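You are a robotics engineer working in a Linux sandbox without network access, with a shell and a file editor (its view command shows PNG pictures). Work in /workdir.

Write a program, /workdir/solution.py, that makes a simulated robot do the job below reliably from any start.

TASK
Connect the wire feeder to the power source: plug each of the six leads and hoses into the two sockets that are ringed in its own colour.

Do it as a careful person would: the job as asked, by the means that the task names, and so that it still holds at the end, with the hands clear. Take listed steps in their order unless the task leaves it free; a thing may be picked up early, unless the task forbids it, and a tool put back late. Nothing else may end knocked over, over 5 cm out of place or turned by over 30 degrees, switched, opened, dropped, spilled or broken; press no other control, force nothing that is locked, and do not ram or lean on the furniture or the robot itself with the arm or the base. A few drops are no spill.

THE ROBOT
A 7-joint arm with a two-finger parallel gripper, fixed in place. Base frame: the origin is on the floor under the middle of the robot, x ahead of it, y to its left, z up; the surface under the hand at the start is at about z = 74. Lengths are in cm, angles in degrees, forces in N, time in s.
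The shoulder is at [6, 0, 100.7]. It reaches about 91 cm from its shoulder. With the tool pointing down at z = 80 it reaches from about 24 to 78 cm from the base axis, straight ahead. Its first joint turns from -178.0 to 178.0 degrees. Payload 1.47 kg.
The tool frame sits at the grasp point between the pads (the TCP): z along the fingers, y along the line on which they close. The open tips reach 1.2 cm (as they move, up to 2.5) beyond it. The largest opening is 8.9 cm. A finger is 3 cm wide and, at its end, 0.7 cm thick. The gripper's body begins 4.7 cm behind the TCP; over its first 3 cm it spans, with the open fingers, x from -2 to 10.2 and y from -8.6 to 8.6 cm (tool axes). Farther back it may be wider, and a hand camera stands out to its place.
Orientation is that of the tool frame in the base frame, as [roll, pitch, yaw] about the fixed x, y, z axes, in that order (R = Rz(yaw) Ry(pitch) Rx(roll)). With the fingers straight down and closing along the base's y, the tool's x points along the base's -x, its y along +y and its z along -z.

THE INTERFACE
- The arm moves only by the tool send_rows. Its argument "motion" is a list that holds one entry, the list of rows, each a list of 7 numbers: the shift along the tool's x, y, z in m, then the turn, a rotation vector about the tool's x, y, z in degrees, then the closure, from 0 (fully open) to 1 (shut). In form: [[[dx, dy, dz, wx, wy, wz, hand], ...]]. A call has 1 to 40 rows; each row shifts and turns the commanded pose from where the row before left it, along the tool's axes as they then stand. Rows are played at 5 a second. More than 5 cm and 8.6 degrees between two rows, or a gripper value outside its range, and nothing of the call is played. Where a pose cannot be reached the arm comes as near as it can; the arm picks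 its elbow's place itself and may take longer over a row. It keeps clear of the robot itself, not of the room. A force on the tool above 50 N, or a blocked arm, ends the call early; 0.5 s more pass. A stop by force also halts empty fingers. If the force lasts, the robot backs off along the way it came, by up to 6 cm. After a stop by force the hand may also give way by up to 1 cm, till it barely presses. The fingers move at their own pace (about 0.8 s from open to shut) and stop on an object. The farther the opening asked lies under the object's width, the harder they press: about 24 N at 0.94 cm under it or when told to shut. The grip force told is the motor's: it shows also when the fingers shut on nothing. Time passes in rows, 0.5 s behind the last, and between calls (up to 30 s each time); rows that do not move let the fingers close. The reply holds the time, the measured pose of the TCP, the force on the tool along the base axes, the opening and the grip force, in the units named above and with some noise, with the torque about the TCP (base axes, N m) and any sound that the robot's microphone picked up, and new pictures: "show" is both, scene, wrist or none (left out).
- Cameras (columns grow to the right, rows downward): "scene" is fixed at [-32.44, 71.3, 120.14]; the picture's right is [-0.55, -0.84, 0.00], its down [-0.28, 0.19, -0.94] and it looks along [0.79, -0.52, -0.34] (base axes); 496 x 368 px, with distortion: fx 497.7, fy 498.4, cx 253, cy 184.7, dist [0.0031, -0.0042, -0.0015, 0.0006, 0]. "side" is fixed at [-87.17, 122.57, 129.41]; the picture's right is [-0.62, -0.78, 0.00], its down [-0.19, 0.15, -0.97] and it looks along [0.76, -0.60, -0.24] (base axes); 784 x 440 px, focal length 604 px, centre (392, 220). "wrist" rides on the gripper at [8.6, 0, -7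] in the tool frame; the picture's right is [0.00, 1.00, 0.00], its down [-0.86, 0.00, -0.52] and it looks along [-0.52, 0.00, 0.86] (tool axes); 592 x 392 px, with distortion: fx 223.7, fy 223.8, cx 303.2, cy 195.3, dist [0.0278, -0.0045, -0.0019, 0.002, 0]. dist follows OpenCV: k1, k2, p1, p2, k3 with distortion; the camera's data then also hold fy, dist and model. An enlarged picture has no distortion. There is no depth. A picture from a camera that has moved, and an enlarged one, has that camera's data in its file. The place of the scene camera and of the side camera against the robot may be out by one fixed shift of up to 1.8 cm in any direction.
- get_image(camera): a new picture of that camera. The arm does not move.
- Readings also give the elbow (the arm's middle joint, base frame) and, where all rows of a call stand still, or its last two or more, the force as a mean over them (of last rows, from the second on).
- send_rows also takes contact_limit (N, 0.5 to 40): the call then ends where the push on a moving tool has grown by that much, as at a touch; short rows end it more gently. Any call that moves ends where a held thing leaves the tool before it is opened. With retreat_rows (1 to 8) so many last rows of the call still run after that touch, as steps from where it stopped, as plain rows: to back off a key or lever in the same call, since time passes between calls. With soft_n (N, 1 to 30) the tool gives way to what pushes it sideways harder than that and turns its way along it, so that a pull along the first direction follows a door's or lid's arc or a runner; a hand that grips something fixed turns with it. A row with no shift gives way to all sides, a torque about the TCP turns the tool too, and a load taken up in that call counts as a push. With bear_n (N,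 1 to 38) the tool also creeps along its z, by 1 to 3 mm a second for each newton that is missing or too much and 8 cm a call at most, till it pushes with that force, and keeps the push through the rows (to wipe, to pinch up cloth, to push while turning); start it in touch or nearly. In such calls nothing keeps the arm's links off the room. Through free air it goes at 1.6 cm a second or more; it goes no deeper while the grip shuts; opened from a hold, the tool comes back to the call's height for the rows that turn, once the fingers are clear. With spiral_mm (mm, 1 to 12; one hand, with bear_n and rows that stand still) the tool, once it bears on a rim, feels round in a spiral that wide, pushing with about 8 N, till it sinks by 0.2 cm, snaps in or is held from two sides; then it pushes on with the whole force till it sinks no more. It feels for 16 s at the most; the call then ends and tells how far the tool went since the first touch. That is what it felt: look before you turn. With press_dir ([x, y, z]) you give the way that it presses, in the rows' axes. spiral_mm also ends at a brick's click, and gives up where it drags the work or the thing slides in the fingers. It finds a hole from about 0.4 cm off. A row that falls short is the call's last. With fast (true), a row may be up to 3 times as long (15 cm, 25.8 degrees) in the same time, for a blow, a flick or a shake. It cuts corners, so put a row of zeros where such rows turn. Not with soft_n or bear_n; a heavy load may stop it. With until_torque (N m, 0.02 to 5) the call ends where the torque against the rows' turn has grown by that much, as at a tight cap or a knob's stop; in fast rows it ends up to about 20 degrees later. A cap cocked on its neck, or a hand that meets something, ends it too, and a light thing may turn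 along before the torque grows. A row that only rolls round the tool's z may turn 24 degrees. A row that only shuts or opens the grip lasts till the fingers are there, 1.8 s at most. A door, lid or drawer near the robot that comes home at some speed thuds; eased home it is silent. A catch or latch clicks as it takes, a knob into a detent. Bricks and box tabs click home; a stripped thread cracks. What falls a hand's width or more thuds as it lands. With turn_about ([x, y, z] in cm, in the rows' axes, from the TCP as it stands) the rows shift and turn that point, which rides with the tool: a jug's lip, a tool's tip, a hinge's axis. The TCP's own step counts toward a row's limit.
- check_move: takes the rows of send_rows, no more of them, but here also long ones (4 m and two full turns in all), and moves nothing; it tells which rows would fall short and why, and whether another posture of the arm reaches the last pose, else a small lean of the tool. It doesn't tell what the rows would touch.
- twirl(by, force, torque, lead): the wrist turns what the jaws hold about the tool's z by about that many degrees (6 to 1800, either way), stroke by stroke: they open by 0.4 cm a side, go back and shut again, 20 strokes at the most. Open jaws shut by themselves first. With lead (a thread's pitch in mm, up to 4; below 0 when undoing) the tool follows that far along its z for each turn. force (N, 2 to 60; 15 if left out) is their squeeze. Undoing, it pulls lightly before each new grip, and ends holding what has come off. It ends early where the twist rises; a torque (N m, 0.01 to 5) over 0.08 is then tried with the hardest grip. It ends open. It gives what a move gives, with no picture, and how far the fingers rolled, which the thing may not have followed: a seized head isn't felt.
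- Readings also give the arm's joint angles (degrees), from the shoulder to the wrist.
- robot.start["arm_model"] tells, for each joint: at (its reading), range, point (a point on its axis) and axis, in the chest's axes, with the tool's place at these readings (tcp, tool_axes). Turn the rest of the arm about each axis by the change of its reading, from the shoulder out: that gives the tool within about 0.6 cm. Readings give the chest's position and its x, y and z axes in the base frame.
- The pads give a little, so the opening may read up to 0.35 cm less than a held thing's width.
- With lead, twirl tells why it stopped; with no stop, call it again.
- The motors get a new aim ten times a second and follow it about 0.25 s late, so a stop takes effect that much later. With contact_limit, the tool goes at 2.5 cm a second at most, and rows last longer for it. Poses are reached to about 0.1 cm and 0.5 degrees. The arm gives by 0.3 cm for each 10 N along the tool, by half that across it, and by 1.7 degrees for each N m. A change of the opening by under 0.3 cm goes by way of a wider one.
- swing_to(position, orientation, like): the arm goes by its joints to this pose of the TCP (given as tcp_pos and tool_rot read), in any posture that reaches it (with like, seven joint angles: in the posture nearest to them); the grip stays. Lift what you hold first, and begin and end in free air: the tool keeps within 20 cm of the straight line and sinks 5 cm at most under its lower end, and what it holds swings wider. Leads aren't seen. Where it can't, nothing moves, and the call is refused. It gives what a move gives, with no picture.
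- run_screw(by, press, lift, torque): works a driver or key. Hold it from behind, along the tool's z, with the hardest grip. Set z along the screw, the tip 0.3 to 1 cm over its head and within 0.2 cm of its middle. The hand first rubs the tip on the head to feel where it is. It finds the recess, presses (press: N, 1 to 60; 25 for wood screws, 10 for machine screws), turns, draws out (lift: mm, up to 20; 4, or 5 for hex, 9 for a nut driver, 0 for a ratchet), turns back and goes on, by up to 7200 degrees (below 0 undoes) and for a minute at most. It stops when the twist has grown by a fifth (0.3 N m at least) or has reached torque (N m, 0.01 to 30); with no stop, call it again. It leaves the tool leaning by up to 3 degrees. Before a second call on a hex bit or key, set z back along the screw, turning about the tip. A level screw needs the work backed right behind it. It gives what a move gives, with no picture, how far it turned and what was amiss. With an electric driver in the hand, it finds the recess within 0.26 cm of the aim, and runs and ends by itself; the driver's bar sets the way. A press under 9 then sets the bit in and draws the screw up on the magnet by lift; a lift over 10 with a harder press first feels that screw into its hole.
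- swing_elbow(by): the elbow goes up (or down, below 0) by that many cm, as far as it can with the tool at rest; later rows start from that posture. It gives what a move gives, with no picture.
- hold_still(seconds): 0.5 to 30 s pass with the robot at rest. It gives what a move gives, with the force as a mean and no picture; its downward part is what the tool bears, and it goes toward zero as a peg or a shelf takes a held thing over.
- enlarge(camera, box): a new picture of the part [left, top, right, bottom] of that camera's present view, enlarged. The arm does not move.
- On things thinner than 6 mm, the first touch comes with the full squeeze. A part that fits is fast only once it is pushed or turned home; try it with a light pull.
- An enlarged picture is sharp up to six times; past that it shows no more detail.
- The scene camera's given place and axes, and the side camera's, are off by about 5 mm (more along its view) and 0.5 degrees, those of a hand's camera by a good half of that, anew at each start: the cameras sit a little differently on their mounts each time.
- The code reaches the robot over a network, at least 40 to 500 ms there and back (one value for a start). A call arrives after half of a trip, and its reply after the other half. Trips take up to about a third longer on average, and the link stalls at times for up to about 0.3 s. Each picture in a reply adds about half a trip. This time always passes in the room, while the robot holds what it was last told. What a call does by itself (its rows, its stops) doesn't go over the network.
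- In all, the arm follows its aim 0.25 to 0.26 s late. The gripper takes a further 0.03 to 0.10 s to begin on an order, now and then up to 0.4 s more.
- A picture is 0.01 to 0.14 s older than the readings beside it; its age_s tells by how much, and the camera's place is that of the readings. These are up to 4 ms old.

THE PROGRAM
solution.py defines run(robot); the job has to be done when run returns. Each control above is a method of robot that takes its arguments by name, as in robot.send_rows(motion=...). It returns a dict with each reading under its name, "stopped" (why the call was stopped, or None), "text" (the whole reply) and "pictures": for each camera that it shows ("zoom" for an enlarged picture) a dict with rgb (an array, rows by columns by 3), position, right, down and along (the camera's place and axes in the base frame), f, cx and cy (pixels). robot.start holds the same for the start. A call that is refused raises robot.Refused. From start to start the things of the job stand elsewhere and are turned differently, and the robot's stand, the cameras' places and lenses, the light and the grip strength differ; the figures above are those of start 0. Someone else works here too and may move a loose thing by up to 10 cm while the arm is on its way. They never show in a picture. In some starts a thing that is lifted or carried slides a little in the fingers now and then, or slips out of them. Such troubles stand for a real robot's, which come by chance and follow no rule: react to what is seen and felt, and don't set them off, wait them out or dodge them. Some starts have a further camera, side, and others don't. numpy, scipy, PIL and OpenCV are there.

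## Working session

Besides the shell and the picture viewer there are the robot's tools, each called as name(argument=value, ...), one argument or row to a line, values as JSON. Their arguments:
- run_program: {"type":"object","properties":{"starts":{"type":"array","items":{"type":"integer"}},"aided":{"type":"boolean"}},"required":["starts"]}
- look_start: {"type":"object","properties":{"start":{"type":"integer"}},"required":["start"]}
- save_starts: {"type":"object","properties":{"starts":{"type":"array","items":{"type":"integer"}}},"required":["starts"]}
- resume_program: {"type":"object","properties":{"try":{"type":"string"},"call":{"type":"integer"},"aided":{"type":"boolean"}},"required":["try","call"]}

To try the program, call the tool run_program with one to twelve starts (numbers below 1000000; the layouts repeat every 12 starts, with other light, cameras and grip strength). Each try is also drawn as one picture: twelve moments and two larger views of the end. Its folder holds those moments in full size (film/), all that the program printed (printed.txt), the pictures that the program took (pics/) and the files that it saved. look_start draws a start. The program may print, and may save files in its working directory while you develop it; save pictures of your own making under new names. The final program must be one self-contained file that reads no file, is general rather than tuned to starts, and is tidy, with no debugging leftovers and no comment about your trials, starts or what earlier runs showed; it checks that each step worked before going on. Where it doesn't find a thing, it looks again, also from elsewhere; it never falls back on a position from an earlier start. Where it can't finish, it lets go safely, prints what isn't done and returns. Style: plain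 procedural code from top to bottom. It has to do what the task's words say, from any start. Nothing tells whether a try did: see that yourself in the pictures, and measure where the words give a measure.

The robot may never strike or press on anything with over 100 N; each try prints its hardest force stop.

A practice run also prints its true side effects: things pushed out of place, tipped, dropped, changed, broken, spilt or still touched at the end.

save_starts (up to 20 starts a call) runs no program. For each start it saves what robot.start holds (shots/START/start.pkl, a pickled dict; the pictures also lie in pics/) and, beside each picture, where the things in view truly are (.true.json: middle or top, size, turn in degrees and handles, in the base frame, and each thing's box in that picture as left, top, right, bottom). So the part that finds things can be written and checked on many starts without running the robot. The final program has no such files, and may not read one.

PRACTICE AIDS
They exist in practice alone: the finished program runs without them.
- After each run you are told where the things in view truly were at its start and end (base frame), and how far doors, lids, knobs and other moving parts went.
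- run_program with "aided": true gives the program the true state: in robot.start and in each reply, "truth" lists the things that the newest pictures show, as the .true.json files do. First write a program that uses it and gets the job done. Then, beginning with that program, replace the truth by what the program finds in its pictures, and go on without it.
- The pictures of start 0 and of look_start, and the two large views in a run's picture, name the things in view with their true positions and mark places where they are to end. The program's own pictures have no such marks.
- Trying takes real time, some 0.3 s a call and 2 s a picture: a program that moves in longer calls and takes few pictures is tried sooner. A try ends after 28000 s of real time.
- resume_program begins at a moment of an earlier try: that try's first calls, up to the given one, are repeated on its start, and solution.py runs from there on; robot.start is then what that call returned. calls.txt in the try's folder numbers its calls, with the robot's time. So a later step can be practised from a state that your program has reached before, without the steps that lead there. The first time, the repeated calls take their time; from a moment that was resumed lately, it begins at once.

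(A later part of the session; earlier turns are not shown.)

```bash
cd /workdir; python3 -c "
import json,pickle
for i in range(8,12):
  s=pickle.load(open(f'shots/{i}/start.pkl','rb'))
  print(i,s['tcp_pos'],s['tool_rot'],s['chest position'],s['joint angles'],list(s['pictures']), s['pictures']['wrist']['f'],s['pictures']['wrist']['dist'])
  seen={}
  for c in ['scene','side','wrist']:
    for t in json.load(open(f'shots/{i}/pics/000_{c}.true.json'))['things']:
      seen[(t['name'],tuple(t['centre']))]=t
  for k,t in sorted(seen.items()):
    if 'plug' in k[0] or 'size' in t: print('   ',k,t.get('size'),t.get('yaw'),t.get('tilt'))
names=set()
for i in range(12):
  for c in ['scene','side','wrist']:
    for t in json.load(open(f'shots/{i}/pics/000_{c}.true.json'))['things']: names.add(t['name'])
print(names)
for i in range(12):
  s=pickle.load(open(f'shots/{i}/start.pkl','rb'))
  print(i,{c:(p['position'].tolist(),p['f']) for c,p in s['pictures'].items()})
"
```

```text
8 [39.27, -28.39, 107.99] [180.0, 0.0, 180.0] [-0.02, 0.0, 100.7] [-33.3, -8.1, -6.6, 107.1, -0.9, 80.9, 140.3] ['scene', 'wrist', 'side'] 223.7 [ 0.0278 -0.0045 -0.0019  0.002   0.    ]
    ('black plug', (43.5, 15.8, 74.9)) [1.8, 1.8, 6.6] 4.0 90
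    ('black plug', (47.6, -50.7, 74.9)) [1.8, 1.8, 6.6] 4.0 90
    ('blue plug', (52.0, 18.0, 74.9)) [1.8, 1.8, 6.4] 7.0 90
    ('blue plug', (64.4, -47.2, 74.9)) [1.8, 1.8, 6.4] 11.0 90
    ('green plug', (48.6, -32.3, 74.9)) [1.8, 1.8, 6.4] -2.0 90
    ('green plug', (50.8, 34.0, 74.9)) [1.8, 1.8, 6.4] -2.0 90
    ('red plug', (54.7, -30.5, 74.9)) [1.8, 1.8, 6.4] -4.0 90
    ('red plug', (55.0, 35.7, 74.9)) [1.8, 1.8, 6.4] -1.0 90
    ('yellow plug', (57.3, -44.8, 74.9)) [1.8, 1.8, 6.2] -3.0 90
    ('yellow plug', (59.9, 21.2, 74.9)) [1.8, 1.8, 6.2] -4.0 90
9 [38.53, 26.97, 105.41] [180.0, 0.0, 180.0] [-0.01, 0.0, 100.68] [40.6, -11.0, -0.8, 114.4, -0.2, 76.6, -140.2] ['scene', 'wrist', 'side'] 223.7 [ 0.0278 -0.0045 -0.0019  0.002   0.    ]
    ('black plug', (39.4, -51.4, 74.9)) [1.8, 1.8, 6.6] 0.0 90
    ('black plug', (39.5, 15.2, 74.9)) [1.8, 1.8, 6.6] 0.0 90
    ('blue plug', (46.5, -50.9, 74.9)) [1.8, 1.8, 6.4] 1.0 90
    ('blue plug', (60.5, -28.9, 74.9)) [1.8, 1.8, 6.4] 172.0 90
    ('green plug', (42.5, -38.5, 74.9)) [1.8, 1.8, 6.4] -2.0 90
    ('green plug', (44.4, 27.9, 74.9)) [1.8, 1.8, 6.4] -4.0 90
    ('red plug', (51.4, 30.0, 74.9)) [1.8, 1.8, 6.4] 4.0 90
    ('red plug', (60.6, -34.5, 74.9)) [1.8, 1.8, 6.4] -13.0 90
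    ('yellow plug', (44.3, -25.1, 75.2)) [1.8, 1.8, 6.2] -161.0 96
    ('yellow plug', (52.1, -45.4, 74.9)) [1.8, 1.8, 6.2] -2.0 90
10 [25.59, -33.0, 108.89] [180.0, 0.0, 180.0] [0.01, -0.0, 100.71] [-59.3, -18.3, 0.0, 115.5, 0.0, 82.8, 120.7] ['scene', 'wrist', 'side'] 223.7 [ 0.0278 -0.0045 -0.0019  0.002   0.    ]
    ('black plug', (43.5, 20.5, 74.9)) [1.8, 1.8, 6.6] 2.0 90
    ('black plug', (46.0, -46.1, 74.9)) [1.8, 1.8, 6.6] 5.0 90
    ('blue plug', (50.3, -49.8, 74.9)) [1.8, 1.8, 6.4] -1.0 90
    ('blue plug', (51.7, 16.5, 74.9)) [1.8, 1.8, 6.4] -1.0 90
    ('green plug', (47.2, -37.4, 74.9)) [1.8, 1.8, 6.4] 2.0 90
    ('green plug', (47.6, 29.0, 74.9)) [1.8, 1.8, 6.4] -1.0 90
    ('red plug', (53.6, -28.7, 74.9)) [1.8, 1.8, 6.4] -7.0 90
    ('red plug', (62.0, 37.2, 74.9)) [1.8, 1.8, 6.4] -7.0 90
    ('yellow plug', (65.9, -47.0, 74.9)) [1.8, 1.8, 6.2] -3.0 90
    ('yellow plug', (69.1, 19.1, 74.9)) [1.8, 1.8, 6.2] -3.0 90
11 [25.38, 39.43, 108.0] [180.0, 0.0, 180.0] [0.01, -0.0, 100.68] [63.2, -7.7, 0.6, 106.8, 0.1, 80.9, -116.2] ['scene', 'wrist', 'side'] 223.7 [ 0.0278 -0.0045 -0.0019  0.002   0.    ]
    ('black plug', (13.3, 46.4, 74.9)) [1.8, 1.8, 6.6] 47.0 91
    ('black plug', (60.3, -0.9, 74.9)) [1.8, 1.8, 6.6] 44.0 90
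    ('blue plug', (13.8, 43.0, 75.0)) [1.8, 1.8, 6.4] 156.0 88
    ('blue plug', (66.7, 4.4, 74.9)) [1.8, 1.8, 6.4] 143.0 90
    ('green plug', (1.2, 60.4, 74.9)) [1.8, 1.8, 6.4] 47.0 90
    ('green plug', (49.7, 15.0, 74.9)) [1.8, 1.8, 6.4] 47.0 90
    ('red plug', (12.7, 58.5, 74.9)) [1.8, 1.8, 6.4] 29.0 90
    ('red plug', (57.7, 11.1, 74.9)) [1.8, 1.8, 6.4] 40.0 90
    ('yellow plug', (19.9, 62.1, 74.9)) [1.8, 1.8, 6.2] 44.0 90
    ('yellow plug', (65.5, 14.1, 74.9)) [1.8, 1.8, 6.2] 44.0 90
{'black plug', 'black weld lead', 'red plug', 'blue plug', 'purple sensor lead', 'yellow plug', 'blue water hose', 'green plug', 'red water hose', 'yellow motor lead', 'green gas hose'}
0 {'scene': ([-32.44, 71.3, 120.14], 497.7), 'wrist': ([37.17, 6.82, 113.25], 223.7), 'side': ([-87.17, 122.57, 129.41], 604.4)}
1 {'scene': ([41.26, 39.6, 188.71], 380.2), 'wrist': ([34.72, 3.61, 108.62], 223.7), 'side': ([-50.82, 53.4, 131.8], 545.5)}
2 {'scene': ([-14.59, -71.87, 138.59], 480.0), 'wrist': ([35.78, 14.03, 110.03], 223.7), 'side': ([29.03, 77.51, 113.14], 583.3)}
3 {'scene': ([58.38, 14.52, 190.97], 337.1), 'wrist': ([30.49, 1.96, 112.64], 223.7), 'side': ([-10.04, 91.53, 118.49], 604.4)}
4 {'scene': ([44.2, -47.87, 149.88], 460.3), 'wrist': ([33.01, 33.46, 109.27], 223.7), 'side': ([-55.98, 48.93, 108.21], 604.4)}
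5 {'scene': ([-23.22, 63.11, 126.67], 475.9), 'wrist': ([35.6, 9.52, 113.9], 223.7), 'side': ([39.83, 90.09, 126.51], 485.6)}
6 {'scene': ([-23.58, -67.42, 143.08], 489.4), 'wrist': ([26.34, 13.98, 110.54], 223.7), 'side': ([1.78, 74.45, 109.41], 604.4)}
7 {'scene': ([-29.81, -69.95, 117.61], 480.0), 'wrist': ([36.75, -9.18, 111.97], 223.7), 'side': ([15.07, 80.95, 117.48], 559.8)}
8 {'scene': ([4.92, 76.3, 108.17], 486.9), 'wrist': ([30.63, -28.39, 115.02], 223.7), 'side': ([34.59, 153.62, 145.39], 604.4)}
9 {'scene': ([-12.49, -61.59, 147.4], 454.5), 'wrist': ([29.88, 26.99, 112.42], 223.7), 'side': ([4.54, 67.99, 126.28], 568.5)}
10 {'scene': ([-13.73, -74.56, 114.06], 491.6), 'wrist': ([16.92, -32.98, 115.91], 223.7), 'side': ([42.84, 84.55, 117.14], 510.2)}
11 {'scene': ([36.17, 49.63, 186.1], 348.3), 'wrist': ([16.71, 39.42, 115.03], 223.7), 'side': ([-57.44, 52.45, 112.36], 604.1)}
```

```bash
cd /workdir; cat > lib0.py <<'EOF'
import numpy as np, cv2, pickle, time
from scipy.spatial.transform import Rotation as Rot

def pose(r):
    return np.array(r['tcp_pos'],float), Rot.from_euler('xyz', r['tool_rot'], degrees=True).as_matrix()

def down(heading, tilt=0.0):
    # heading: direction of the tool's -x; tilt>0 swings the fingers toward the heading
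    return (Rot.from_euler('z', heading, degrees=True)*Rot.from_euler('y', -tilt, degrees=True)).as_matrix() @ np.diag([-1.,1,-1])

def rows_between(p0,R0,p1,R1,hand,step=4.0,turn=8.0):
    rv=Rot.from_matrix(R0.T@R1).as_rotvec(degrees=True)
    n=int(max(1,np.ceil(np.linalg.norm(p1-p0)/step),np.ceil(np.linalg.norm(rv)/turn)))
    rows=[]
    for i in range(n):
        R=R0@Rot.from_rotvec(rv*i/n,degrees=True).as_matrix()
        rows.append([*(R.T@(p1-p0)/n/100),*(rv/n),hand])
    return [[float(v) for v in r] for r in rows]

class A: pass
def go(robot,p,R,hand=None,step=4.0,**kw):
    if hand is not None: A.hand=hand
    p0,R0=pose(A.r)
    rows=rows_between(p0,R0,np.array(p,float),R,A.hand,step)
    for i in range(0,len(rows),40):
        A.r=robot.send_rows(motion=[rows[i:i+40]],**kw)
    r=A.r
    print('go',np.round(p,2),'->',r['tcp_pos'],r['tool_rot'],'F',r['wrist_force'],'w',r['width'],r['stopped'],'q',r['joint angles'],'t',r['clock'])
    return r
EOF
cat lib0.py > solution.py; cat >> solution.py <<'EOF'
def run(robot):
    A.r=robot.start; A.hand=0.0
    t=time.time()
    r=robot.enlarge(camera='scene',box=[180,160,300,240]); print(r['text'],{k:(v if k!='rgb' else v.shape) for k,v in r['pictures']['zoom'].items()},time.time()-t)
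    r=go(robot,[42,7,112],down(0,0),show='wrist'); print(r['text']); print(r.keys())
    r=go(robot,[45,22,88],down(0,10),show='wrist')
    r=robot.enlarge(camera='wrist',box=[150,100,450,300]); print(r['text'],{k:(v if k!='rgb' else v.shape) for k,v in r['pictures']['zoom'].items()},time.time()-t)
    r=go(robot,[48,7,82],down(0,10),show='wrist')
    r=robot.enlarge(camera='wrist',box=[200,100,400,240])
    r=go(robot,[48,7,95],down(0,0))
    r=go(robot,[46.6,40.2,82],down(90,0),show='both')
    r=robot.enlarge(camera='wrist',box=[200,60,400,260])
    r=robot.enlarge(camera='scene',box=[80,120,250,280])
    print(time.time()-t)
EOF
```

```text
(no output)
```

run_program(
  starts=[0],
)

```text
start 0: the program ran to its end; ended at 11 s after 10 calls; force stops 0; side effects: none; picture: runs/003_start0/film.png
truly, at the start (base frame, cm): black weld lead middle [37.1, 7.2, 74.5]; black plug middle [30.6, 39.7, 75.0], turned 16.0 degrees; black plug middle [38.5, -25.9, 74.9], turned -3.0 degrees; green gas hose middle [33.6, 17.1, 74.4]; green plug middle [33.3, 50.3, 74.9], turned 0.0 degrees; green plug middle [35.6, -15.8, 74.9], turned 14.0 degrees; blue water hose middle [45.8, -4.5, 74.5]; blue plug middle [40.2, 27.8, 74.9], turned -1.0 degrees; blue plug middle [52.7, -36.7, 74.9], turned 9.0 degrees; red water hose middle [44.1, 17.7, 74.5]; red plug middle [45.4, 50.9, 74.9], turned -1.0 degrees; red plug middle [44.2, -15.3, 74.9], turned 9.0 degrees; yellow motor lead middle [47.5, 7.3, 74.4]; yellow plug middle [46.6, 40.2, 74.9], turned 1.0 degrees; yellow plug middle [48.0, -25.6, 74.9], turned 5.0 degrees; purple sensor lead middle [50.7, 19.9, 74.4]
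truly, at the end (base frame, cm): black weld lead middle [37.1, 7.2, 74.5]; black plug middle [30.6, 39.7, 75.0], turned 16.0 degrees; black plug middle [38.5, -25.9, 74.9], turned -3.0 degrees; green gas hose middle [33.6, 17.1, 74.4]; green plug middle [33.3, 50.3, 74.9], turned 0.0 degrees; green plug middle [35.6, -15.8, 74.9], turned 14.0 degrees; blue water hose middle [45.8, -4.5, 74.5]; blue plug middle [40.2, 27.8, 74.9], turned -1.0 degrees; blue plug middle [52.7, -36.7, 74.9], turned 9.0 degrees; red water hose middle [44.1, 17.7, 74.5]; red plug middle [45.4, 50.9, 74.9], turned -1.0 degrees; red plug middle [44.2, -15.3, 74.9], turned 9.0 degrees; yellow motor lead middle [47.5, 7.3, 74.4]; yellow plug middle [46.6, 40.2, 74.9], turned 1.0 degrees; yellow plug middle [48.0, -25.6, 74.9], turned 5.0 degrees; purple sensor lead middle [50.7, 19.9, 74.4]
4.13 times; it has an f, cx and cy of its own {'position': array([-32.44,  71.3 , 120.14]), 'right': array([-0.5494, -0.8355,  0.    ]), 'down': array([-0.2832,  0.1862, -0.9408]), 'along': array([ 0.7861, -0.5169, -0.3389]), 'f': 2056.8, 'cx': 301.6, 'cy': 121.0, 'age_s': 0.113, 'rgb': (369, 496, 3)} 1.059255838394165
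go [ 42   7 112] -> [41.96, 7.05, 112.04] [179.9, 0.2, 180.0] F [0.5, 0.4, -0.5] w 8.88 None q [86.8, -41.4, -48.5, 110.5, -30.1, 98.2, -138.4] t 1.1
clock: 1.1
tcp_pos: [41.96, 7.05, 112.04]
tool_rot: [179.9, 0.2, 180.0]
wrist_force: [0.5, 0.4, -0.5]
torque: [0.01, -0.02, 0.0]
width: 8.88
finger_force: 0.1
joint angles: [86.8, -41.4, -48.5, 110.5, -30.1, 98.2, -138.4]
elbow: [9.21, -17.14, 124.96]
joints allow a turn about the tool's z of: [340.0, -80.0]
chest position: [0.01, -0.01, 100.69]
chest axes: [[1.0, 0.0, 0.0001], [0.0, 1.0, 0.0], [-0.0001, 0.0, 1.0]]
dict_keys(['stopped', 'text', 'clock', 'tcp_pos', 'tool_rot', 'wrist_force', 'torque', 'width', 'finger_force', 'joint angles', 'elbow', "joints allow a turn about the tool's z of", 'chest position', 'chest axes', 'pictures'])
go [45 22 88] -> [45.02, 22.05, 87.9] [180.0, 9.7, 180.0] F [0.3, 0.1, -0.1] w 8.88 None q [116.7, -18.5, -84.1, 135.6, -35.6, 43.3, -122.7] t 3.5
1.97 times; it has an f, cx and cy of its own {'position': array([35.35, 22.06, 93.38]), 'right': array([2.1e-03, 1.0e+00, 9.0e-04]), 'down': array([ 0.7566, -0.0021,  0.6539]), 'along': array([ 6.539e-01, -7.000e-04, -7.566e-01]), 'f': 441.5, 'cx': 303.1, 'cy': 186.5, 'age_s': 0.042, 'rgb': (393, 592, 3)} 5.301426887512207
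go [48  7 82] -> [47.88, 7.02, 82.07] [-179.9, 10.1, -179.9] F [-0.5, -0.1, 0.2] w 8.88 None q [102.8, -23.6, -95.8, 143.1, -48.6, 33.3, -134.4] t 5.2
go [48  7 95] -> [48.01, 6.89, 94.89] [179.9, -0.1, 179.8] F [-0.1, 0.2, 0.0] w 8.88 None q [91.2, -30.3, -72.8, 126.1, -31.4, 67.1, -145.5] t 6.8
go [46.6 40.2 82. ] -> [46.87, 36.53, 83.41] [180.0, -0.1, -99.6] F [0.4, 0.4, 0.5] w 8.88 None q [163.1, -92.3, -77.7, 102.1, -89.6, 102.5, -175.4] t 10.4
13.670082569122314
```

```bash
cd /workdir; ls runs/003_start0 runs/003_start0/*; cat runs/003_start0/calls.txt; cat > mont.py <<'EOF'
import sys,cv2,numpy as np
def mont(files,cols,out,size=None):
    ims=[cv2.imread(f) if isinstance(f,str) else f for f in files]
    h=max(i.shape[0] for i in ims); w=max(i.shape[1] for i in ims)
    ims=[cv2.copyMakeBorder(i,0,h-i.shape[0],0,w-i.shape[1],cv2.BORDER_CONSTANT) for i in ims]
    while len(ims)%cols: ims.append(np.zeros_like(ims[0]))
    m=np.vstack([np.hstack(ims[i:i+cols]) for i in range(0,len(ims),cols)])
    if size: m=cv2.resize(m,None,fx=size/m.shape[1],fy=size/m.shape[1],interpolation=cv2.INTER_AREA)
    cv2.imwrite(out,m)
if __name__=='__main__':
    mont(sys.argv[2:],int(sys.argv[1]),'v/m.png')
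EOF
python3 mont.py 3 $(ls runs/003_start0/pics/*.png | grep -v 000_)
```

```text
runs/003_start0/calls.txt
runs/003_start0/film.png
runs/003_start0/printed.txt
runs/003_start0/solution.py

runs/003_start0:
calls.txt
film
film.png
pics
printed.txt
solution.py

runs/003_start0/film:
00_0s.png
01_0s.png
02_5s.png
03_5s.png
04_5s.png
05_5s.png
06_10s.png
07_10s.png
08_10s.png
09_10s.png
10_11s.png
11_11s.png

runs/003_start0/pics:
000_scene.json
000_scene.png
000_side.json
000_side.png
000_wrist.json
000_wrist.png
001_zoom.json
001_zoom.png
002_wrist.json
002_wrist.png
003_wrist.json
003_wrist.png
004_zoom.json
004_zoom.png
005_wrist.json
005_wrist.png
007_zoom.json
007_zoom.png
009_scene.json
009_scene.png
009_wrist.json
009_wrist.png
010_zoom.json
010_zoom.png
011_zoom.json
011_zoom.png
1 0.1 s enlarge
2 1.1 s send_rows
3 3.5 s send_rows
4 3.5 s enlarge
5 5.2 s send_rows
6 5.3 s enlarge
7 6.8 s send_rows
8 10.4 s send_rows
9 10.5 s enlarge
10 10.6 s enlarge
```

View /workdir/v/m.png

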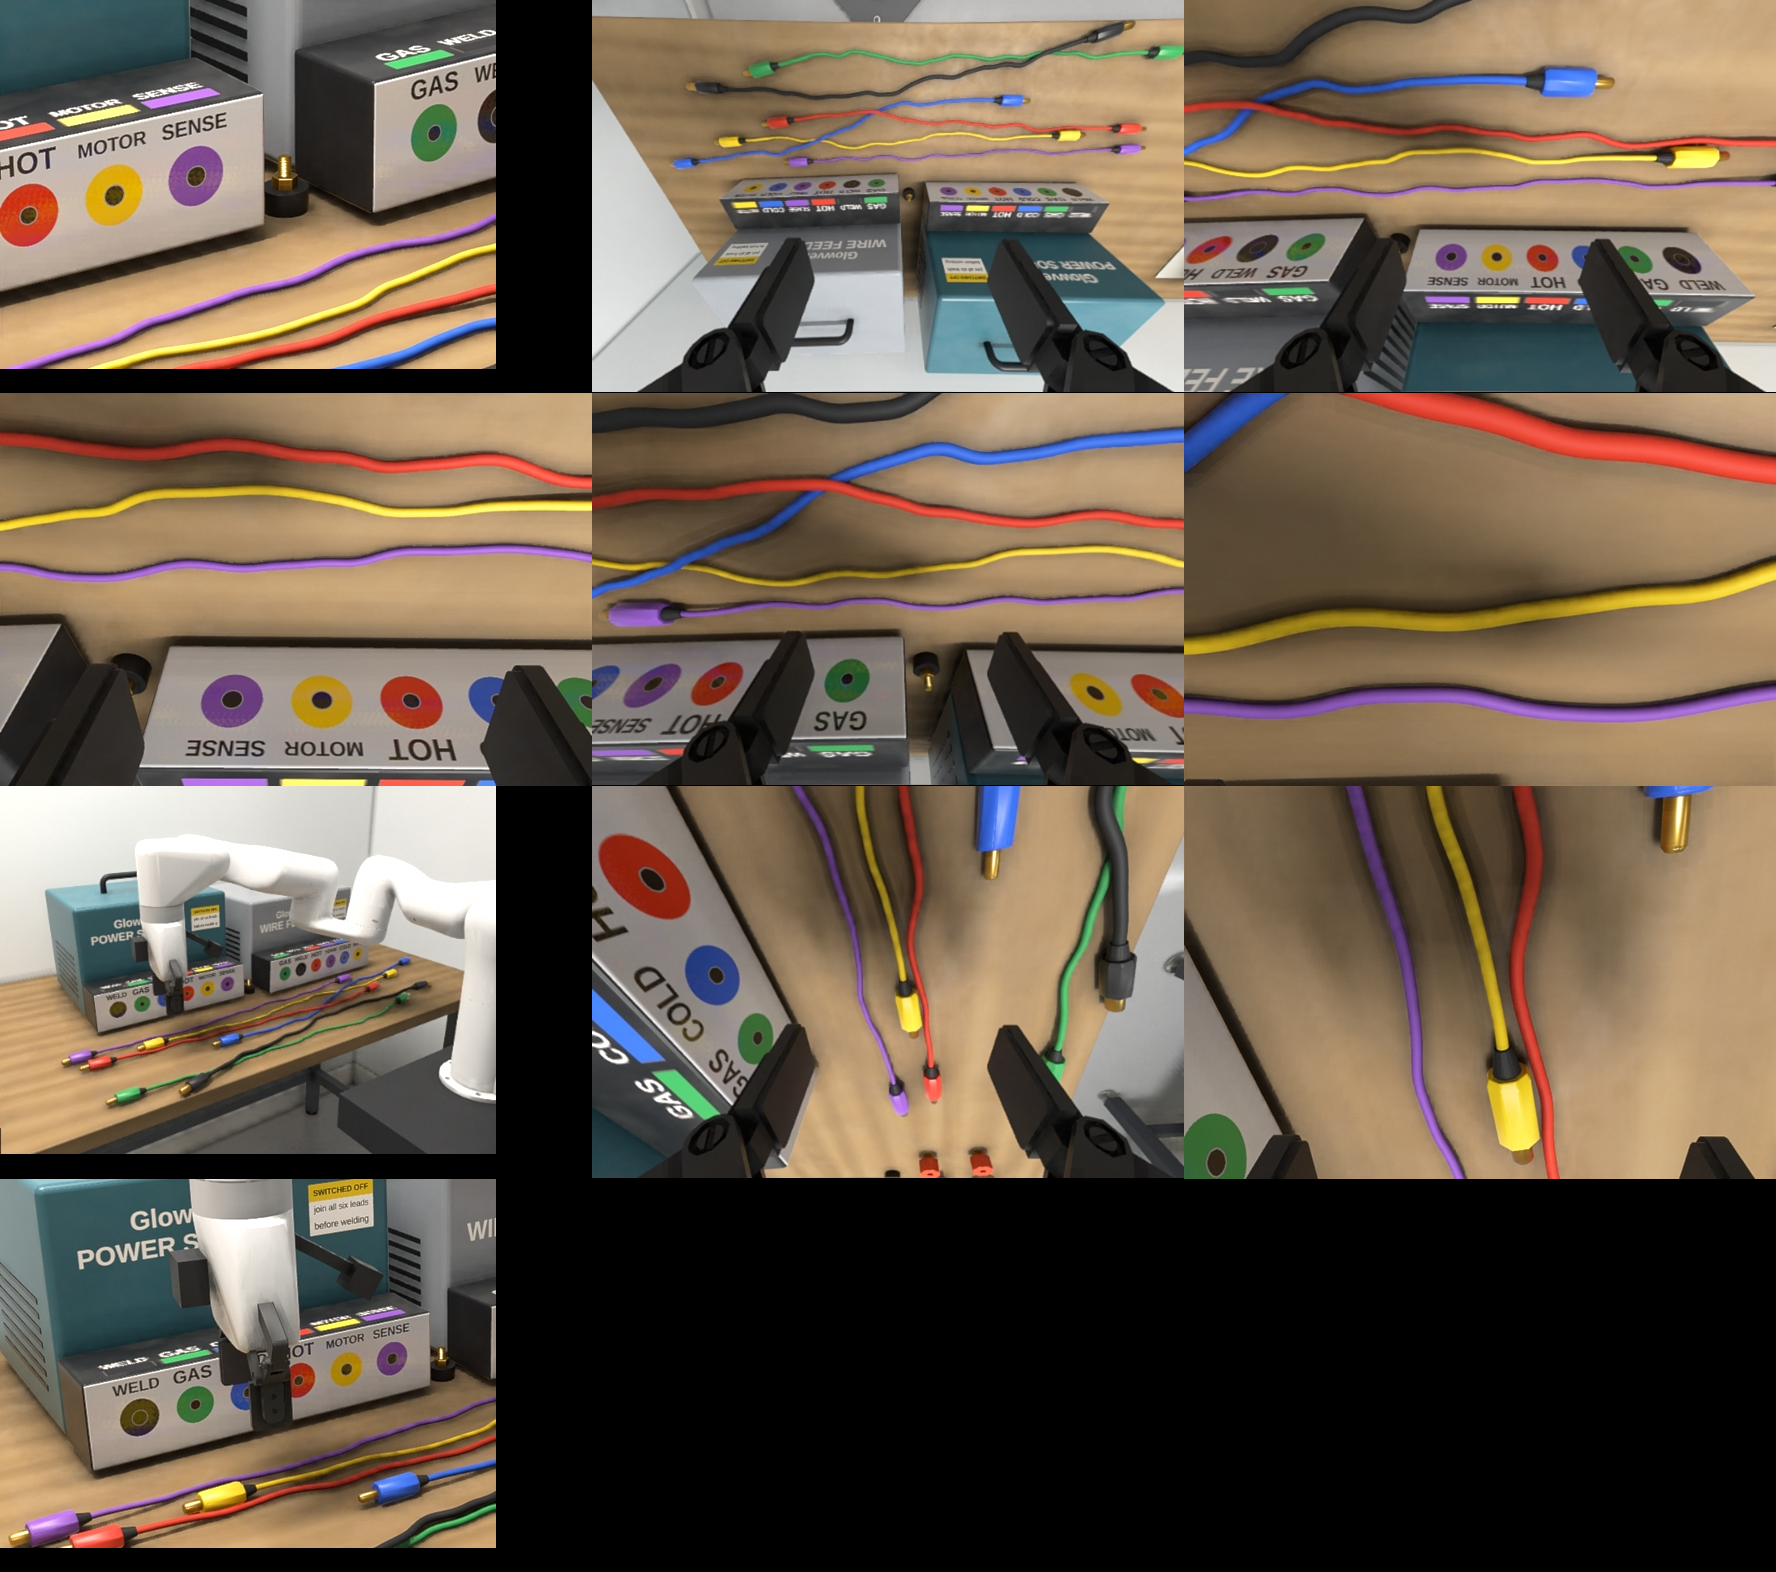

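```bash
cd /workdir; cat > geo.py <<'EOF'
import numpy as np, cv2, json
def load(stem):
    c=json.load(open(stem+'.json'))
    c={k:(np.array(v,float) if isinstance(v,list) else v) for k,v in c.items()}
    c['rgb']=cv2.imread(stem+'.png')[:,:,::-1].copy()
    return c
def KD(c):
    return np.array([[c['f'],0,c['cx']],[0,c.get('fy',c['f']),c['cy']],[0,0,1.]]), np.array(c.get('dist',[0,0,0,0,0]),float)
def Rc(c): return np.array([c['right'],c['down'],c['along']])
def ray(c,uv):
    K,D=KD(c); n=cv2.undistortPoints(np.array(uv,float).reshape(-1,1,2),K,D).reshape(-1,2)
    d=np.c_[n,np.ones(len(n))]@Rc(c); return d/np.linalg.norm(d,axis=1,keepdims=True)
def proj(c,P):
    K,D=KD(c); X=(np.array(P,float).reshape(-1,3)-c['position'])@Rc(c).T
    return cv2.projectPoints(X,np.zeros(3),np.zeros(3),K,D)[0].reshape(-1,2)
def tri(obs):
    A=np.zeros((3,3));b=np.zeros(3)
    for c,uv in obs:
        d=ray(c,uv)[0];M=np.eye(3)-np.outer(d,d);A+=M;b+=M@c['position']
    P=np.linalg.solve(A,b); return P,[np.round(proj(c,P)[0]-uv,1).tolist() for c,uv in obs]
def onz(c,uv,z):
    d=ray(c,uv); return c['position']+d*((z-c['position'][2])/d[:,2:3])
def onplane(c,uv,p,n):
    d=ray(c,uv); return c['position']+d*(((np.array(p)-c['position'])@n)/(d@n))[:,None]
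EOF
python3 -c "
from geo import *
L=lambda n: load('runs/003_start0/pics/'+n)
w2,w3,z4,w5,w9=L('002_wrist'),L('003_wrist'),L('004_zoom'),L('005_wrist'),L('009_wrist')
print('yellow PS',tri([(w2,(971-592,191)),(z4,(321,700-393)),(w5,(1094-592,693-393))]))
print('red PS',tri([(w2,(996-592,191)),(z4,(411,701-393)),(w5,(1157-592,696-393)),(w9,(650-592,878-786))]))
print('blue PS',tri([(w2,(1021-592,192)),(w9,(716-592,975-786))]))
print('green WF',tri([(w2,(877-592,184)),(w3,(1305-1184,247)),(w5,(848-592,679-393))]))
# ortho picture of the table and of planes
def ortho(c,o,u,v,n,m,s):
    g=np.array(o)+(np.arange(m)[:,None,None]*np.array(v)+np.arange(n)[None,:,None]*np.array(u))*s
    uv=proj(c,g).reshape(m,n,2).astype(np.float32)
    return cv2.remap(c['rgb'],uv[...,0],uv[...,1],cv2.INTER_CUBIC)[:,:,::-1]
a=ortho(w2,[75,45,82.8],[0,-1,0],[-1,0,0],1600,500,0.05)
for k in range(0,1600,100): cv2.line(a,(k,0),(k,500),(0,255,255),1)
for k in range(0,500,100): cv2.line(a,(0,k),(1600,k),(0,255,255),1)
cv2.imwrite('v/m.png',a)
"
```

```text
yellow PS (array([56.66142616, 22.89690634, 79.08859017]), [[1.0, 0.1], [-2.4, 0.4], [-1.2, -0.9]])
red PS (array([56.55049643, 27.72291643, 79.27816805]), [[0.2, -0.0], [-5.4, 1.0], [1.7, -1.3], [1.3, 4.5]])
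blue PS (array([56.84264993, 32.78046854, 79.07412157]), [[-0.6, -0.4], [-1.0, 2.2]])
green WF (array([54.71114949,  3.35217529, 79.20076685]), [[-0.4, -0.7], [1.5, 0.6], [-0.3, 0.9]])Traceback (most recent call last):
  File "<string>", line 15, in <module>
    for k in range(0,1600,100): cv2.line(a,(k,0),(k,500),(0,255,255),1)
                                ~~~~~~~~^^^^^^^^^^^^^^^^^^^^^^^^^^^^^^^
cv2.error: OpenCV(4.12.0) :-1: error: (-5:Bad argument) in function 'line'
> Overload resolution failed:
>  - Layout of the output array img is incompatible with cv::Mat
>  - Expected Ptr<cv::UMat> for argument 'img'
```

View /workdir/v/m.png

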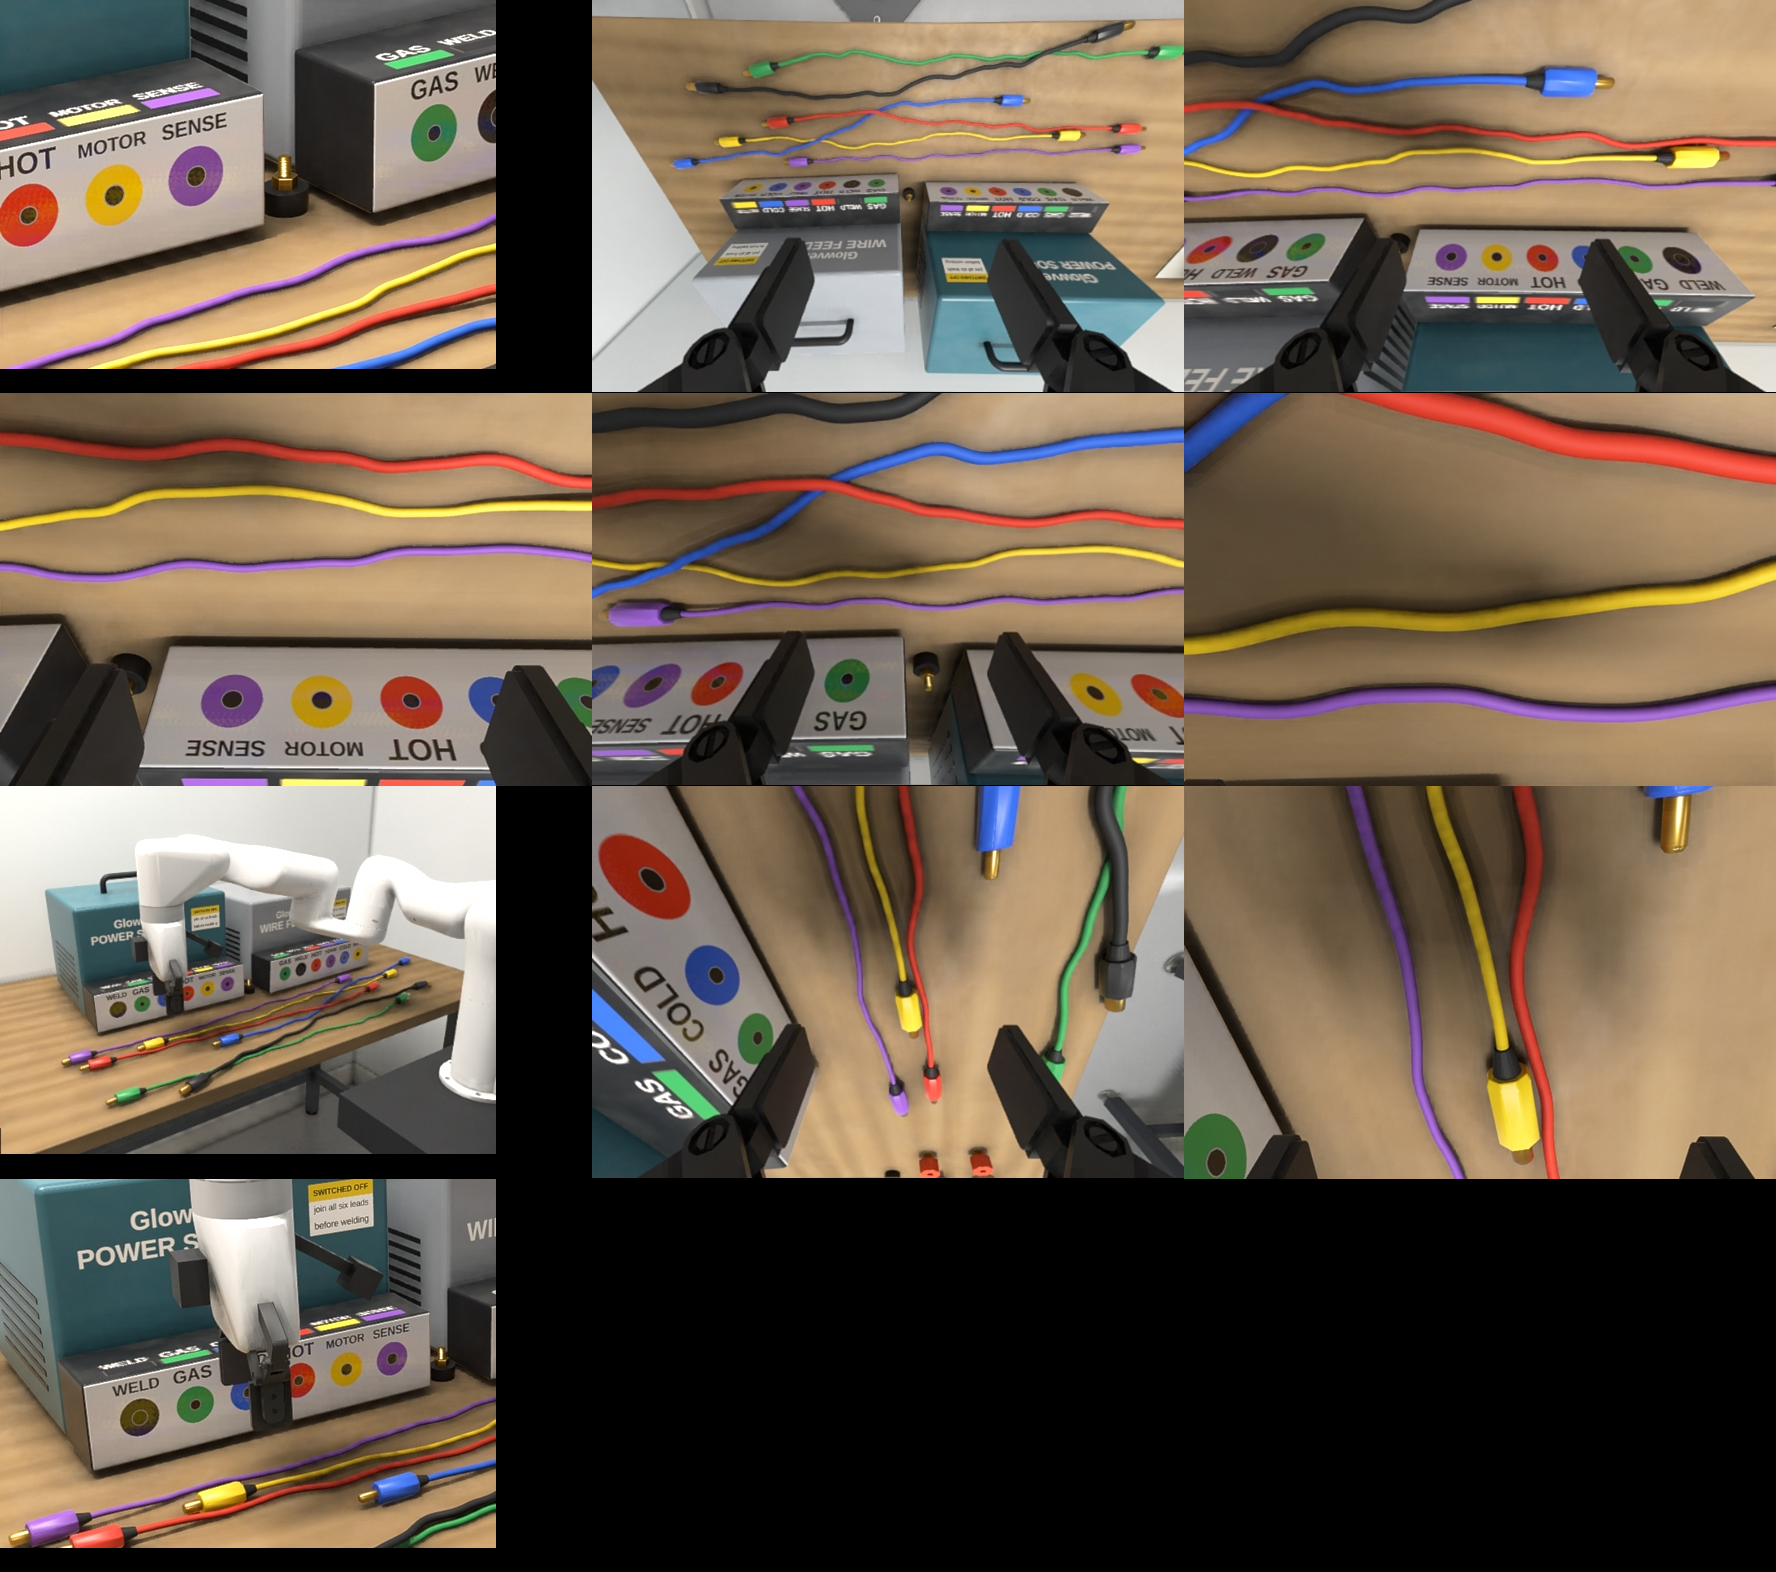

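```bash
cd /workdir; cat >> geo.py <<'EOF'
def ortho(c,o,u,v,n,m,s,grid=None):
    g=np.array(o)+(np.arange(m)[:,None,None]*np.array(v)+np.arange(n)[None,:,None]*np.array(u))*s
    uv=proj(c,g).reshape(m,n,2).astype(np.float32)
    a=cv2.remap(c['rgb'],uv[...,0],uv[...,1],cv2.INTER_CUBIC)[:,:,::-1].copy()
    if grid:
        k=int(round(grid/s)); a[::k]=a[::k]//2+np.uint8([0,127,127]); a[:,::k]=a[:,::k]//2+np.uint8([0,127,127])
    return a
EOF
python3 -c "
from geo import *
L=lambda n: load('runs/003_start0/pics/'+n)
w2,w3,z4,w5,w9=L('002_wrist'),L('003_wrist'),L('004_zoom'),L('005_wrist'),L('009_wrist')
s=load('shots/0/pics/000_scene'); w0=load('shots/0/pics/000_wrist')
a=ortho(w0,[75,50,82.8],[0,-1,0],[-1,0,0],1120,350,1/14,5)
b=ortho(s,[56.7,50,105],[0,-1,0],[0,0,-1],1120,490,1/14,5)
c=ortho(s,[62.2,50,105],[0,-1,0],[0,0,-1],1120,490,1/14,5)
cv2.imwrite('v/m.png',np.vstack([a,b,c]))
"
```

```text
(no output)
```

View /workdir/v/m.png

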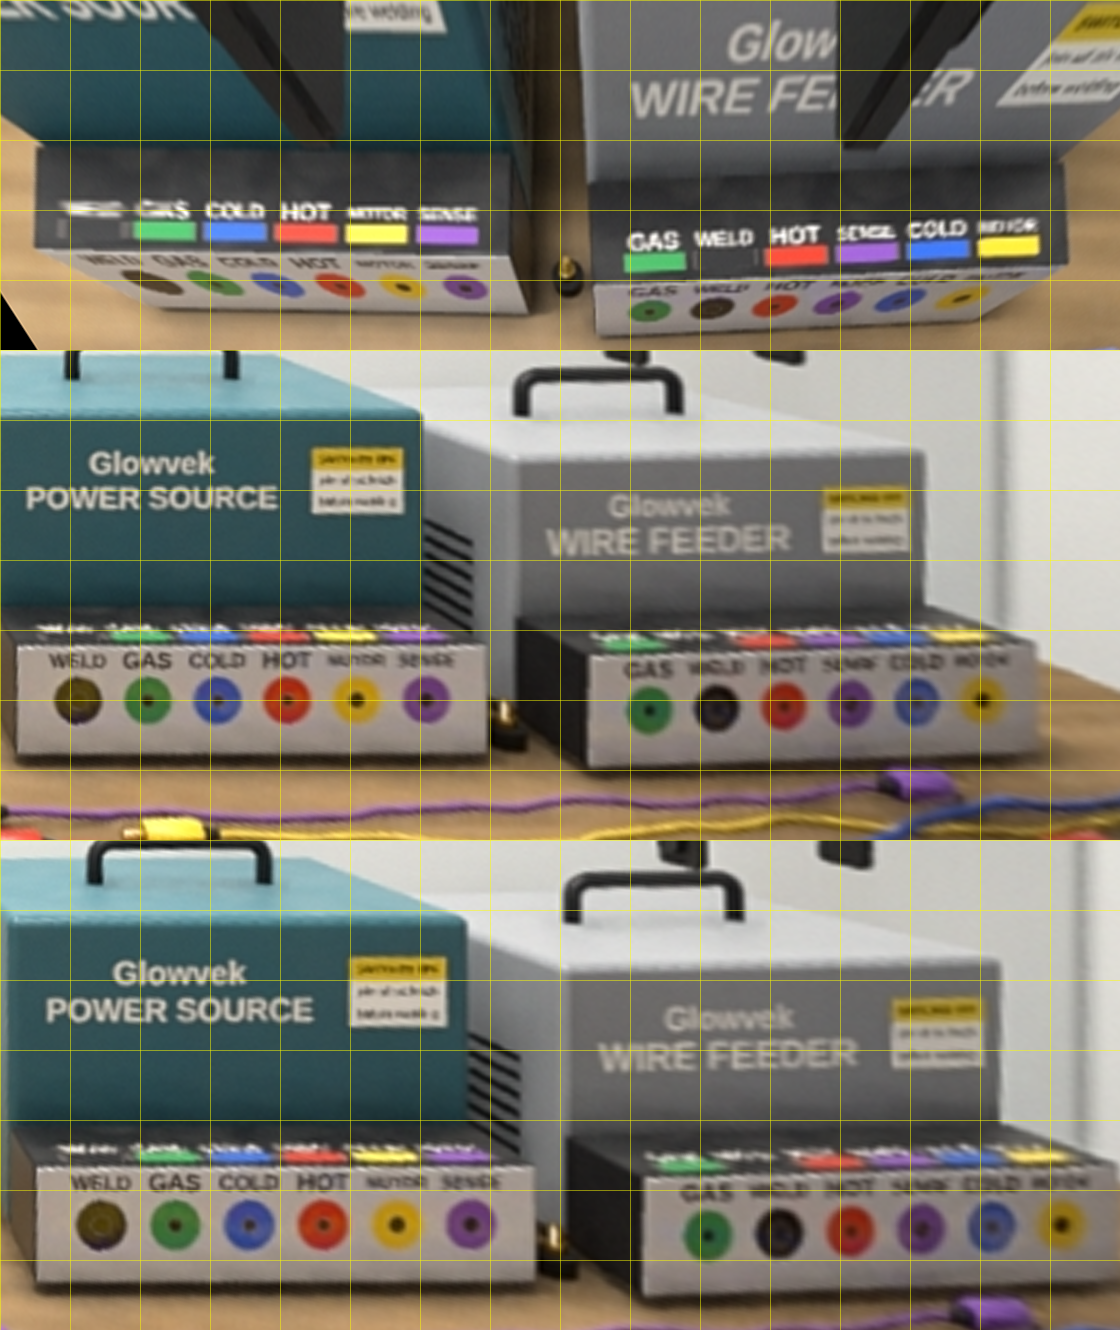

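```bash
cd /workdir; cat >> lib0.py <<'EOF'
def fwd(h,t): return down(h+180,-t)
def eul(R): return [float(v) for v in Rot.from_matrix(R).as_euler('xyz',degrees=True)]
def say(tag,r): print(tag,r['tcp_pos'],r['tool_rot'],'F',r['wrist_force'],'T',r['torque'],'w',r['width'],r['finger_force'],r['stopped'],'q',r['joint angles'],'t',r['clock'])
def swing(robot,p,R,like):
    A.r=robot.swing_to(position=[float(v) for v in p],orientation=eul(R),like=like); say('swing',A.r)
def grip(robot,h,n=1,**kw):
    A.hand=h; A.r=robot.send_rows(motion=[[[0,0,0,0,0,0,h]]*n],**kw); say('grip',A.r)
def zoomat(robot,cam,P,half):
    c=robot.start['pictures'][cam] if cam!='wrist' else None
    if c is None:
        p,R=pose(A.r); X=R.T@(np.array(P)-p)-[8.6,0,-7]; X=np.array([[0,1,0],[-.856,0,-.517],[-.517,0,.856]])@X
        u,v=303+224*X[0]/X[2],195+224*X[1]/X[2]
    else:
        X=np.array([c['right'],c['down'],c['along']])@(np.array(P)-c['position']); u,v=c['cx']+c['f']*X[0]/X[2],c['cy']+c['f']*X[1]/X[2]
    return robot.enlarge(camera=cam,box=[int(u-half*1.4),int(v-half),int(u+half*1.4),int(v+half)])
EOF
cat lib0.py > solution.py; cat >> solution.py <<'EOF'
def run(robot):
    A.r=robot.start; A.hand=0.0
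    P=np.array([35,35,95.]); az=-28
    swing(robot,P,fwd(az+180,0),[45,0,0,90,0,90,-100])
    grip(robot,0.66); zoomat(robot,'scene',P+[0,0,9],90)
    go(robot,P,fwd(az+90,0)); zoomat(robot,'scene',P+[0,0,9],90)
    for h in (0.2,0.4,0.6,0.7,0.8,0.9,1.0,0.62): grip(robot,h)
    t=30; R=fwd(89,t); u=np.array([np.cos(np.radians(89)),np.sin(np.radians(89)),0])
    c=np.array([40.2,27.8,74.9])
    g=c-u*0.9+[0,0,2.2]
    go(robot,g+[0,0,8],R,show='wrist'); zoomat(robot,'wrist',c,60)
    go(robot,g+[0,0,1.5],R,show='wrist')
    r=go(robot,g+[0,0,-1],R,step=0.3,contact_limit=3); print(r['text'])
    p,_=pose(A.r)
    go(robot,p+[0,0,0.3],R); zoomat(robot,'scene',c,30)
    grip(robot,1.0); zoomat(robot,'scene',c,30); zoomat(robot,'wrist',c,60)
    go(robot,g+[0,0,6],R,show='wrist'); zoomat(robot,'wrist',c+[0,0,6],60); zoomat(robot,'scene',c+[0,0,6],30)
    go(robot,[50,32.8,82],fwd(0,t),show='both'); zoomat(robot,'scene',[53,32.8,80],40)
EOF
```

```text
(no output)
```

run_program(
  starts=[0],
)

```text
start 0: the program ran to its end; ended at 27 s after 27 calls; force stops 0; side effects: link blue lead source is still touched; picture: runs/004_start0/film.png
truly, at the start (base frame, cm): black weld lead middle [37.1, 7.2, 74.5]; black plug middle [30.6, 39.7, 75.0], turned 16.0 degrees; black plug middle [38.5, -25.9, 74.9], turned -3.0 degrees; green gas hose middle [33.6, 17.1, 74.4]; green plug middle [33.3, 50.3, 74.9], turned 0.0 degrees; green plug middle [35.6, -15.8, 74.9], turned 14.0 degrees; blue water hose middle [45.8, -4.5, 74.5]; blue plug middle [40.2, 27.8, 74.9], turned -1.0 degrees; blue plug middle [52.7, -36.7, 74.9], turned 9.0 degrees; red water hose middle [44.1, 17.7, 74.5]; red plug middle [45.4, 50.9, 74.9], turned -1.0 degrees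; red plug middle [44.2, -15.3, 74.9], turned 9.0 degrees; yellow motor lead middle [47.5, 7.3, 74.4]; yellow plug middle [46.6, 40.2, 74.9], turned 1.0 degrees; yellow plug middle [48.0, -25.6, 74.9], turned 5.0 degrees; purple sensor lead middle [50.7, 19.9, 74.4]
truly, at the end (base frame, cm): black weld lead middle [37.1, 7.2, 74.5]; black plug middle [30.6, 39.7, 75.0], turned 16.0 degrees; black plug middle [38.5, -25.9, 74.9], turned -3.0 degrees; green gas hose middle [33.6, 17.1, 74.4]; green plug middle [33.3, 50.3, 74.9], turned 0.0 degrees; green plug middle [35.6, -15.8, 74.9], turned 14.0 degrees; blue water hose middle [44.5, 6.8, 75.6]; blue plug middle [50.9, 32.8, 79.8], turned -90.0 degrees; blue plug middle [50.5, -25.5, 74.9], turned 12.0 degrees; red water hose middle [44.6, 17.7, 74.5]; red plug middle [45.4, 50.9, 74.9], turned -1.0 degrees; red plug middle [44.2, -15.5, 74.9], turned 3.0 degrees; yellow motor lead middle [47.5, 7.3, 74.4]; yellow plug middle [46.6, 40.2, 74.9], turned 1.0 degrees; yellow plug middle [48.0, -25.6, 74.9], turned 5.0 degrees; purple sensor lead middle [50.7, 19.9, 74.4]
-0.02] w 2.65 0.1 None q [47.3, -1.7, 3.0, 121.7, 0.0, 60.1, -11.7] t 10.8
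grip [35.0, 35.01, 95.01] [179.9, 0.2, 62.1] F [0.5, 0.0, -0.1] T [0.04, 0.0, -0.01] w 1.74 0.1 None q [47.3, -1.7, 3.0, 121.7, 0.0, 60.1, -11.7] t 11.8
grip [35.0, 35.01, 95.01] [179.9, 0.2, 62.1] F [0.5, -0.7, -0.5] T [0.02, -0.02, 0.02] w 0.91 0.1 None q [47.3, -1.7, 3.0, 121.7, 0.0, 60.1, -11.7] t 12.8
grip [35.0, 35.01, 95.01] [179.9, 0.2, 62.1] F [0.3, 0.4, 0.1] T [-0.03, -0.04, 0.02] w 0.01 18.8 None q [47.3, -1.7, 3.0, 121.7, 0.0, 60.1, -11.7] t 13.8
grip [35.0, 35.01, 95.01] [179.9, 0.2, 62.1] F [-0.1, -0.1, 0.1] T [-0.03, 0.02, 0.01] w 3.39 0.0 None q [47.3, -1.7, 3.0, 121.7, 0.0, 60.1, -11.7] t 14.9
go [40.18 26.9  85.1 ] -> [40.21, 26.97, 85.08] [-179.8, -30.3, 88.9] F [0.7, 0.2, 0.4] w 3.39 None q [45.6, -1.5, -14.3, 144.7, 54.2, 31.3, -103.7] t 16.7
go [40.18 26.9  78.6 ] -> [40.11, 26.76, 78.53] [179.9, -29.9, 89.2] F [-0.1, -0.5, 0.1] w 3.39 None q [45.0, 9.9, -12.1, 142.8, 71.8, 27.8, -121.1] t 17.9
go [40.18 26.9  76.1 ] -> [40.32, 26.89, 76.87] [179.9, -29.8, 89.1] F [0.1, -0.6, -0.2] w 3.39 stopped in row 8: the force on the tool changed by as much as was asked; the commanded pose now lies on the row's line, as far along as the tool got q [44.4, 13.4, -11.1, 141.3, 76.1, 27.4, -125.1] t 20.1
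clock: 20.1
tcp_pos: [40.32, 26.89, 76.87]
tool_rot: [179.9, -29.8, 89.1]
wrist_force: [0.1, -0.6, -0.2]
torque: [-0.01, -0.02, 0.01]
width: 3.39
finger_force: 0.2
joint angles: [44.4, 13.4, -11.1, 141.3, 76.1, 27.4, -125.1]
elbow: [15.18, 7.25, 127.88]
joints allow a turn about the tool's z of: [300.0, -50.0]
chest position: [0.02, -0.01, 100.69]
chest axes: [[1.0, 0.0, 0.0], [0.0, 1.0, 0.0], [0.0, 0.0, 1.0]]
stopped in row 8: the force on the tool changed by as much as was asked; the commanded pose now lies on the row's line, as far along as the tool got
go [40.32 26.89 77.17] -> [40.21, 26.97, 77.15] [-179.8, -29.9, 88.8] F [-0.7, 0.2, 0.1] w 3.39 None q [44.5, 12.8, -11.1, 141.6, 75.5, 27.5, -124.3] t 20.9
grip [40.22, 26.96, 77.19] [-179.6, -30.0, 88.4] F [-0.4, 0.0, -0.1] T [0.03, -0.01, 0.0] w 1.79 24.0 None q [44.4, 12.8, -11.1, 141.6, 75.6, 27.7, -124.0] t 22.1
go [40.18 26.9  83.1 ] -> [40.05, 26.86, 83.02] [179.6, -30.2, 89.3] F [-0.6, -0.2, -0.2] w 1.79 None q [44.9, 1.6, -12.7, 144.8, 60.0, 29.3, -109.4] t 23.3
go [50.  32.8 82. ] -> [50.15, 32.84, 82.11] [-179.9, -29.9, 0.0] F [-0.8, -0.1, -0.6] w 1.79 None q [106.5, 43.7, -62.8, 126.6, 49.5, 17.1, 11.9] t 26.5
```

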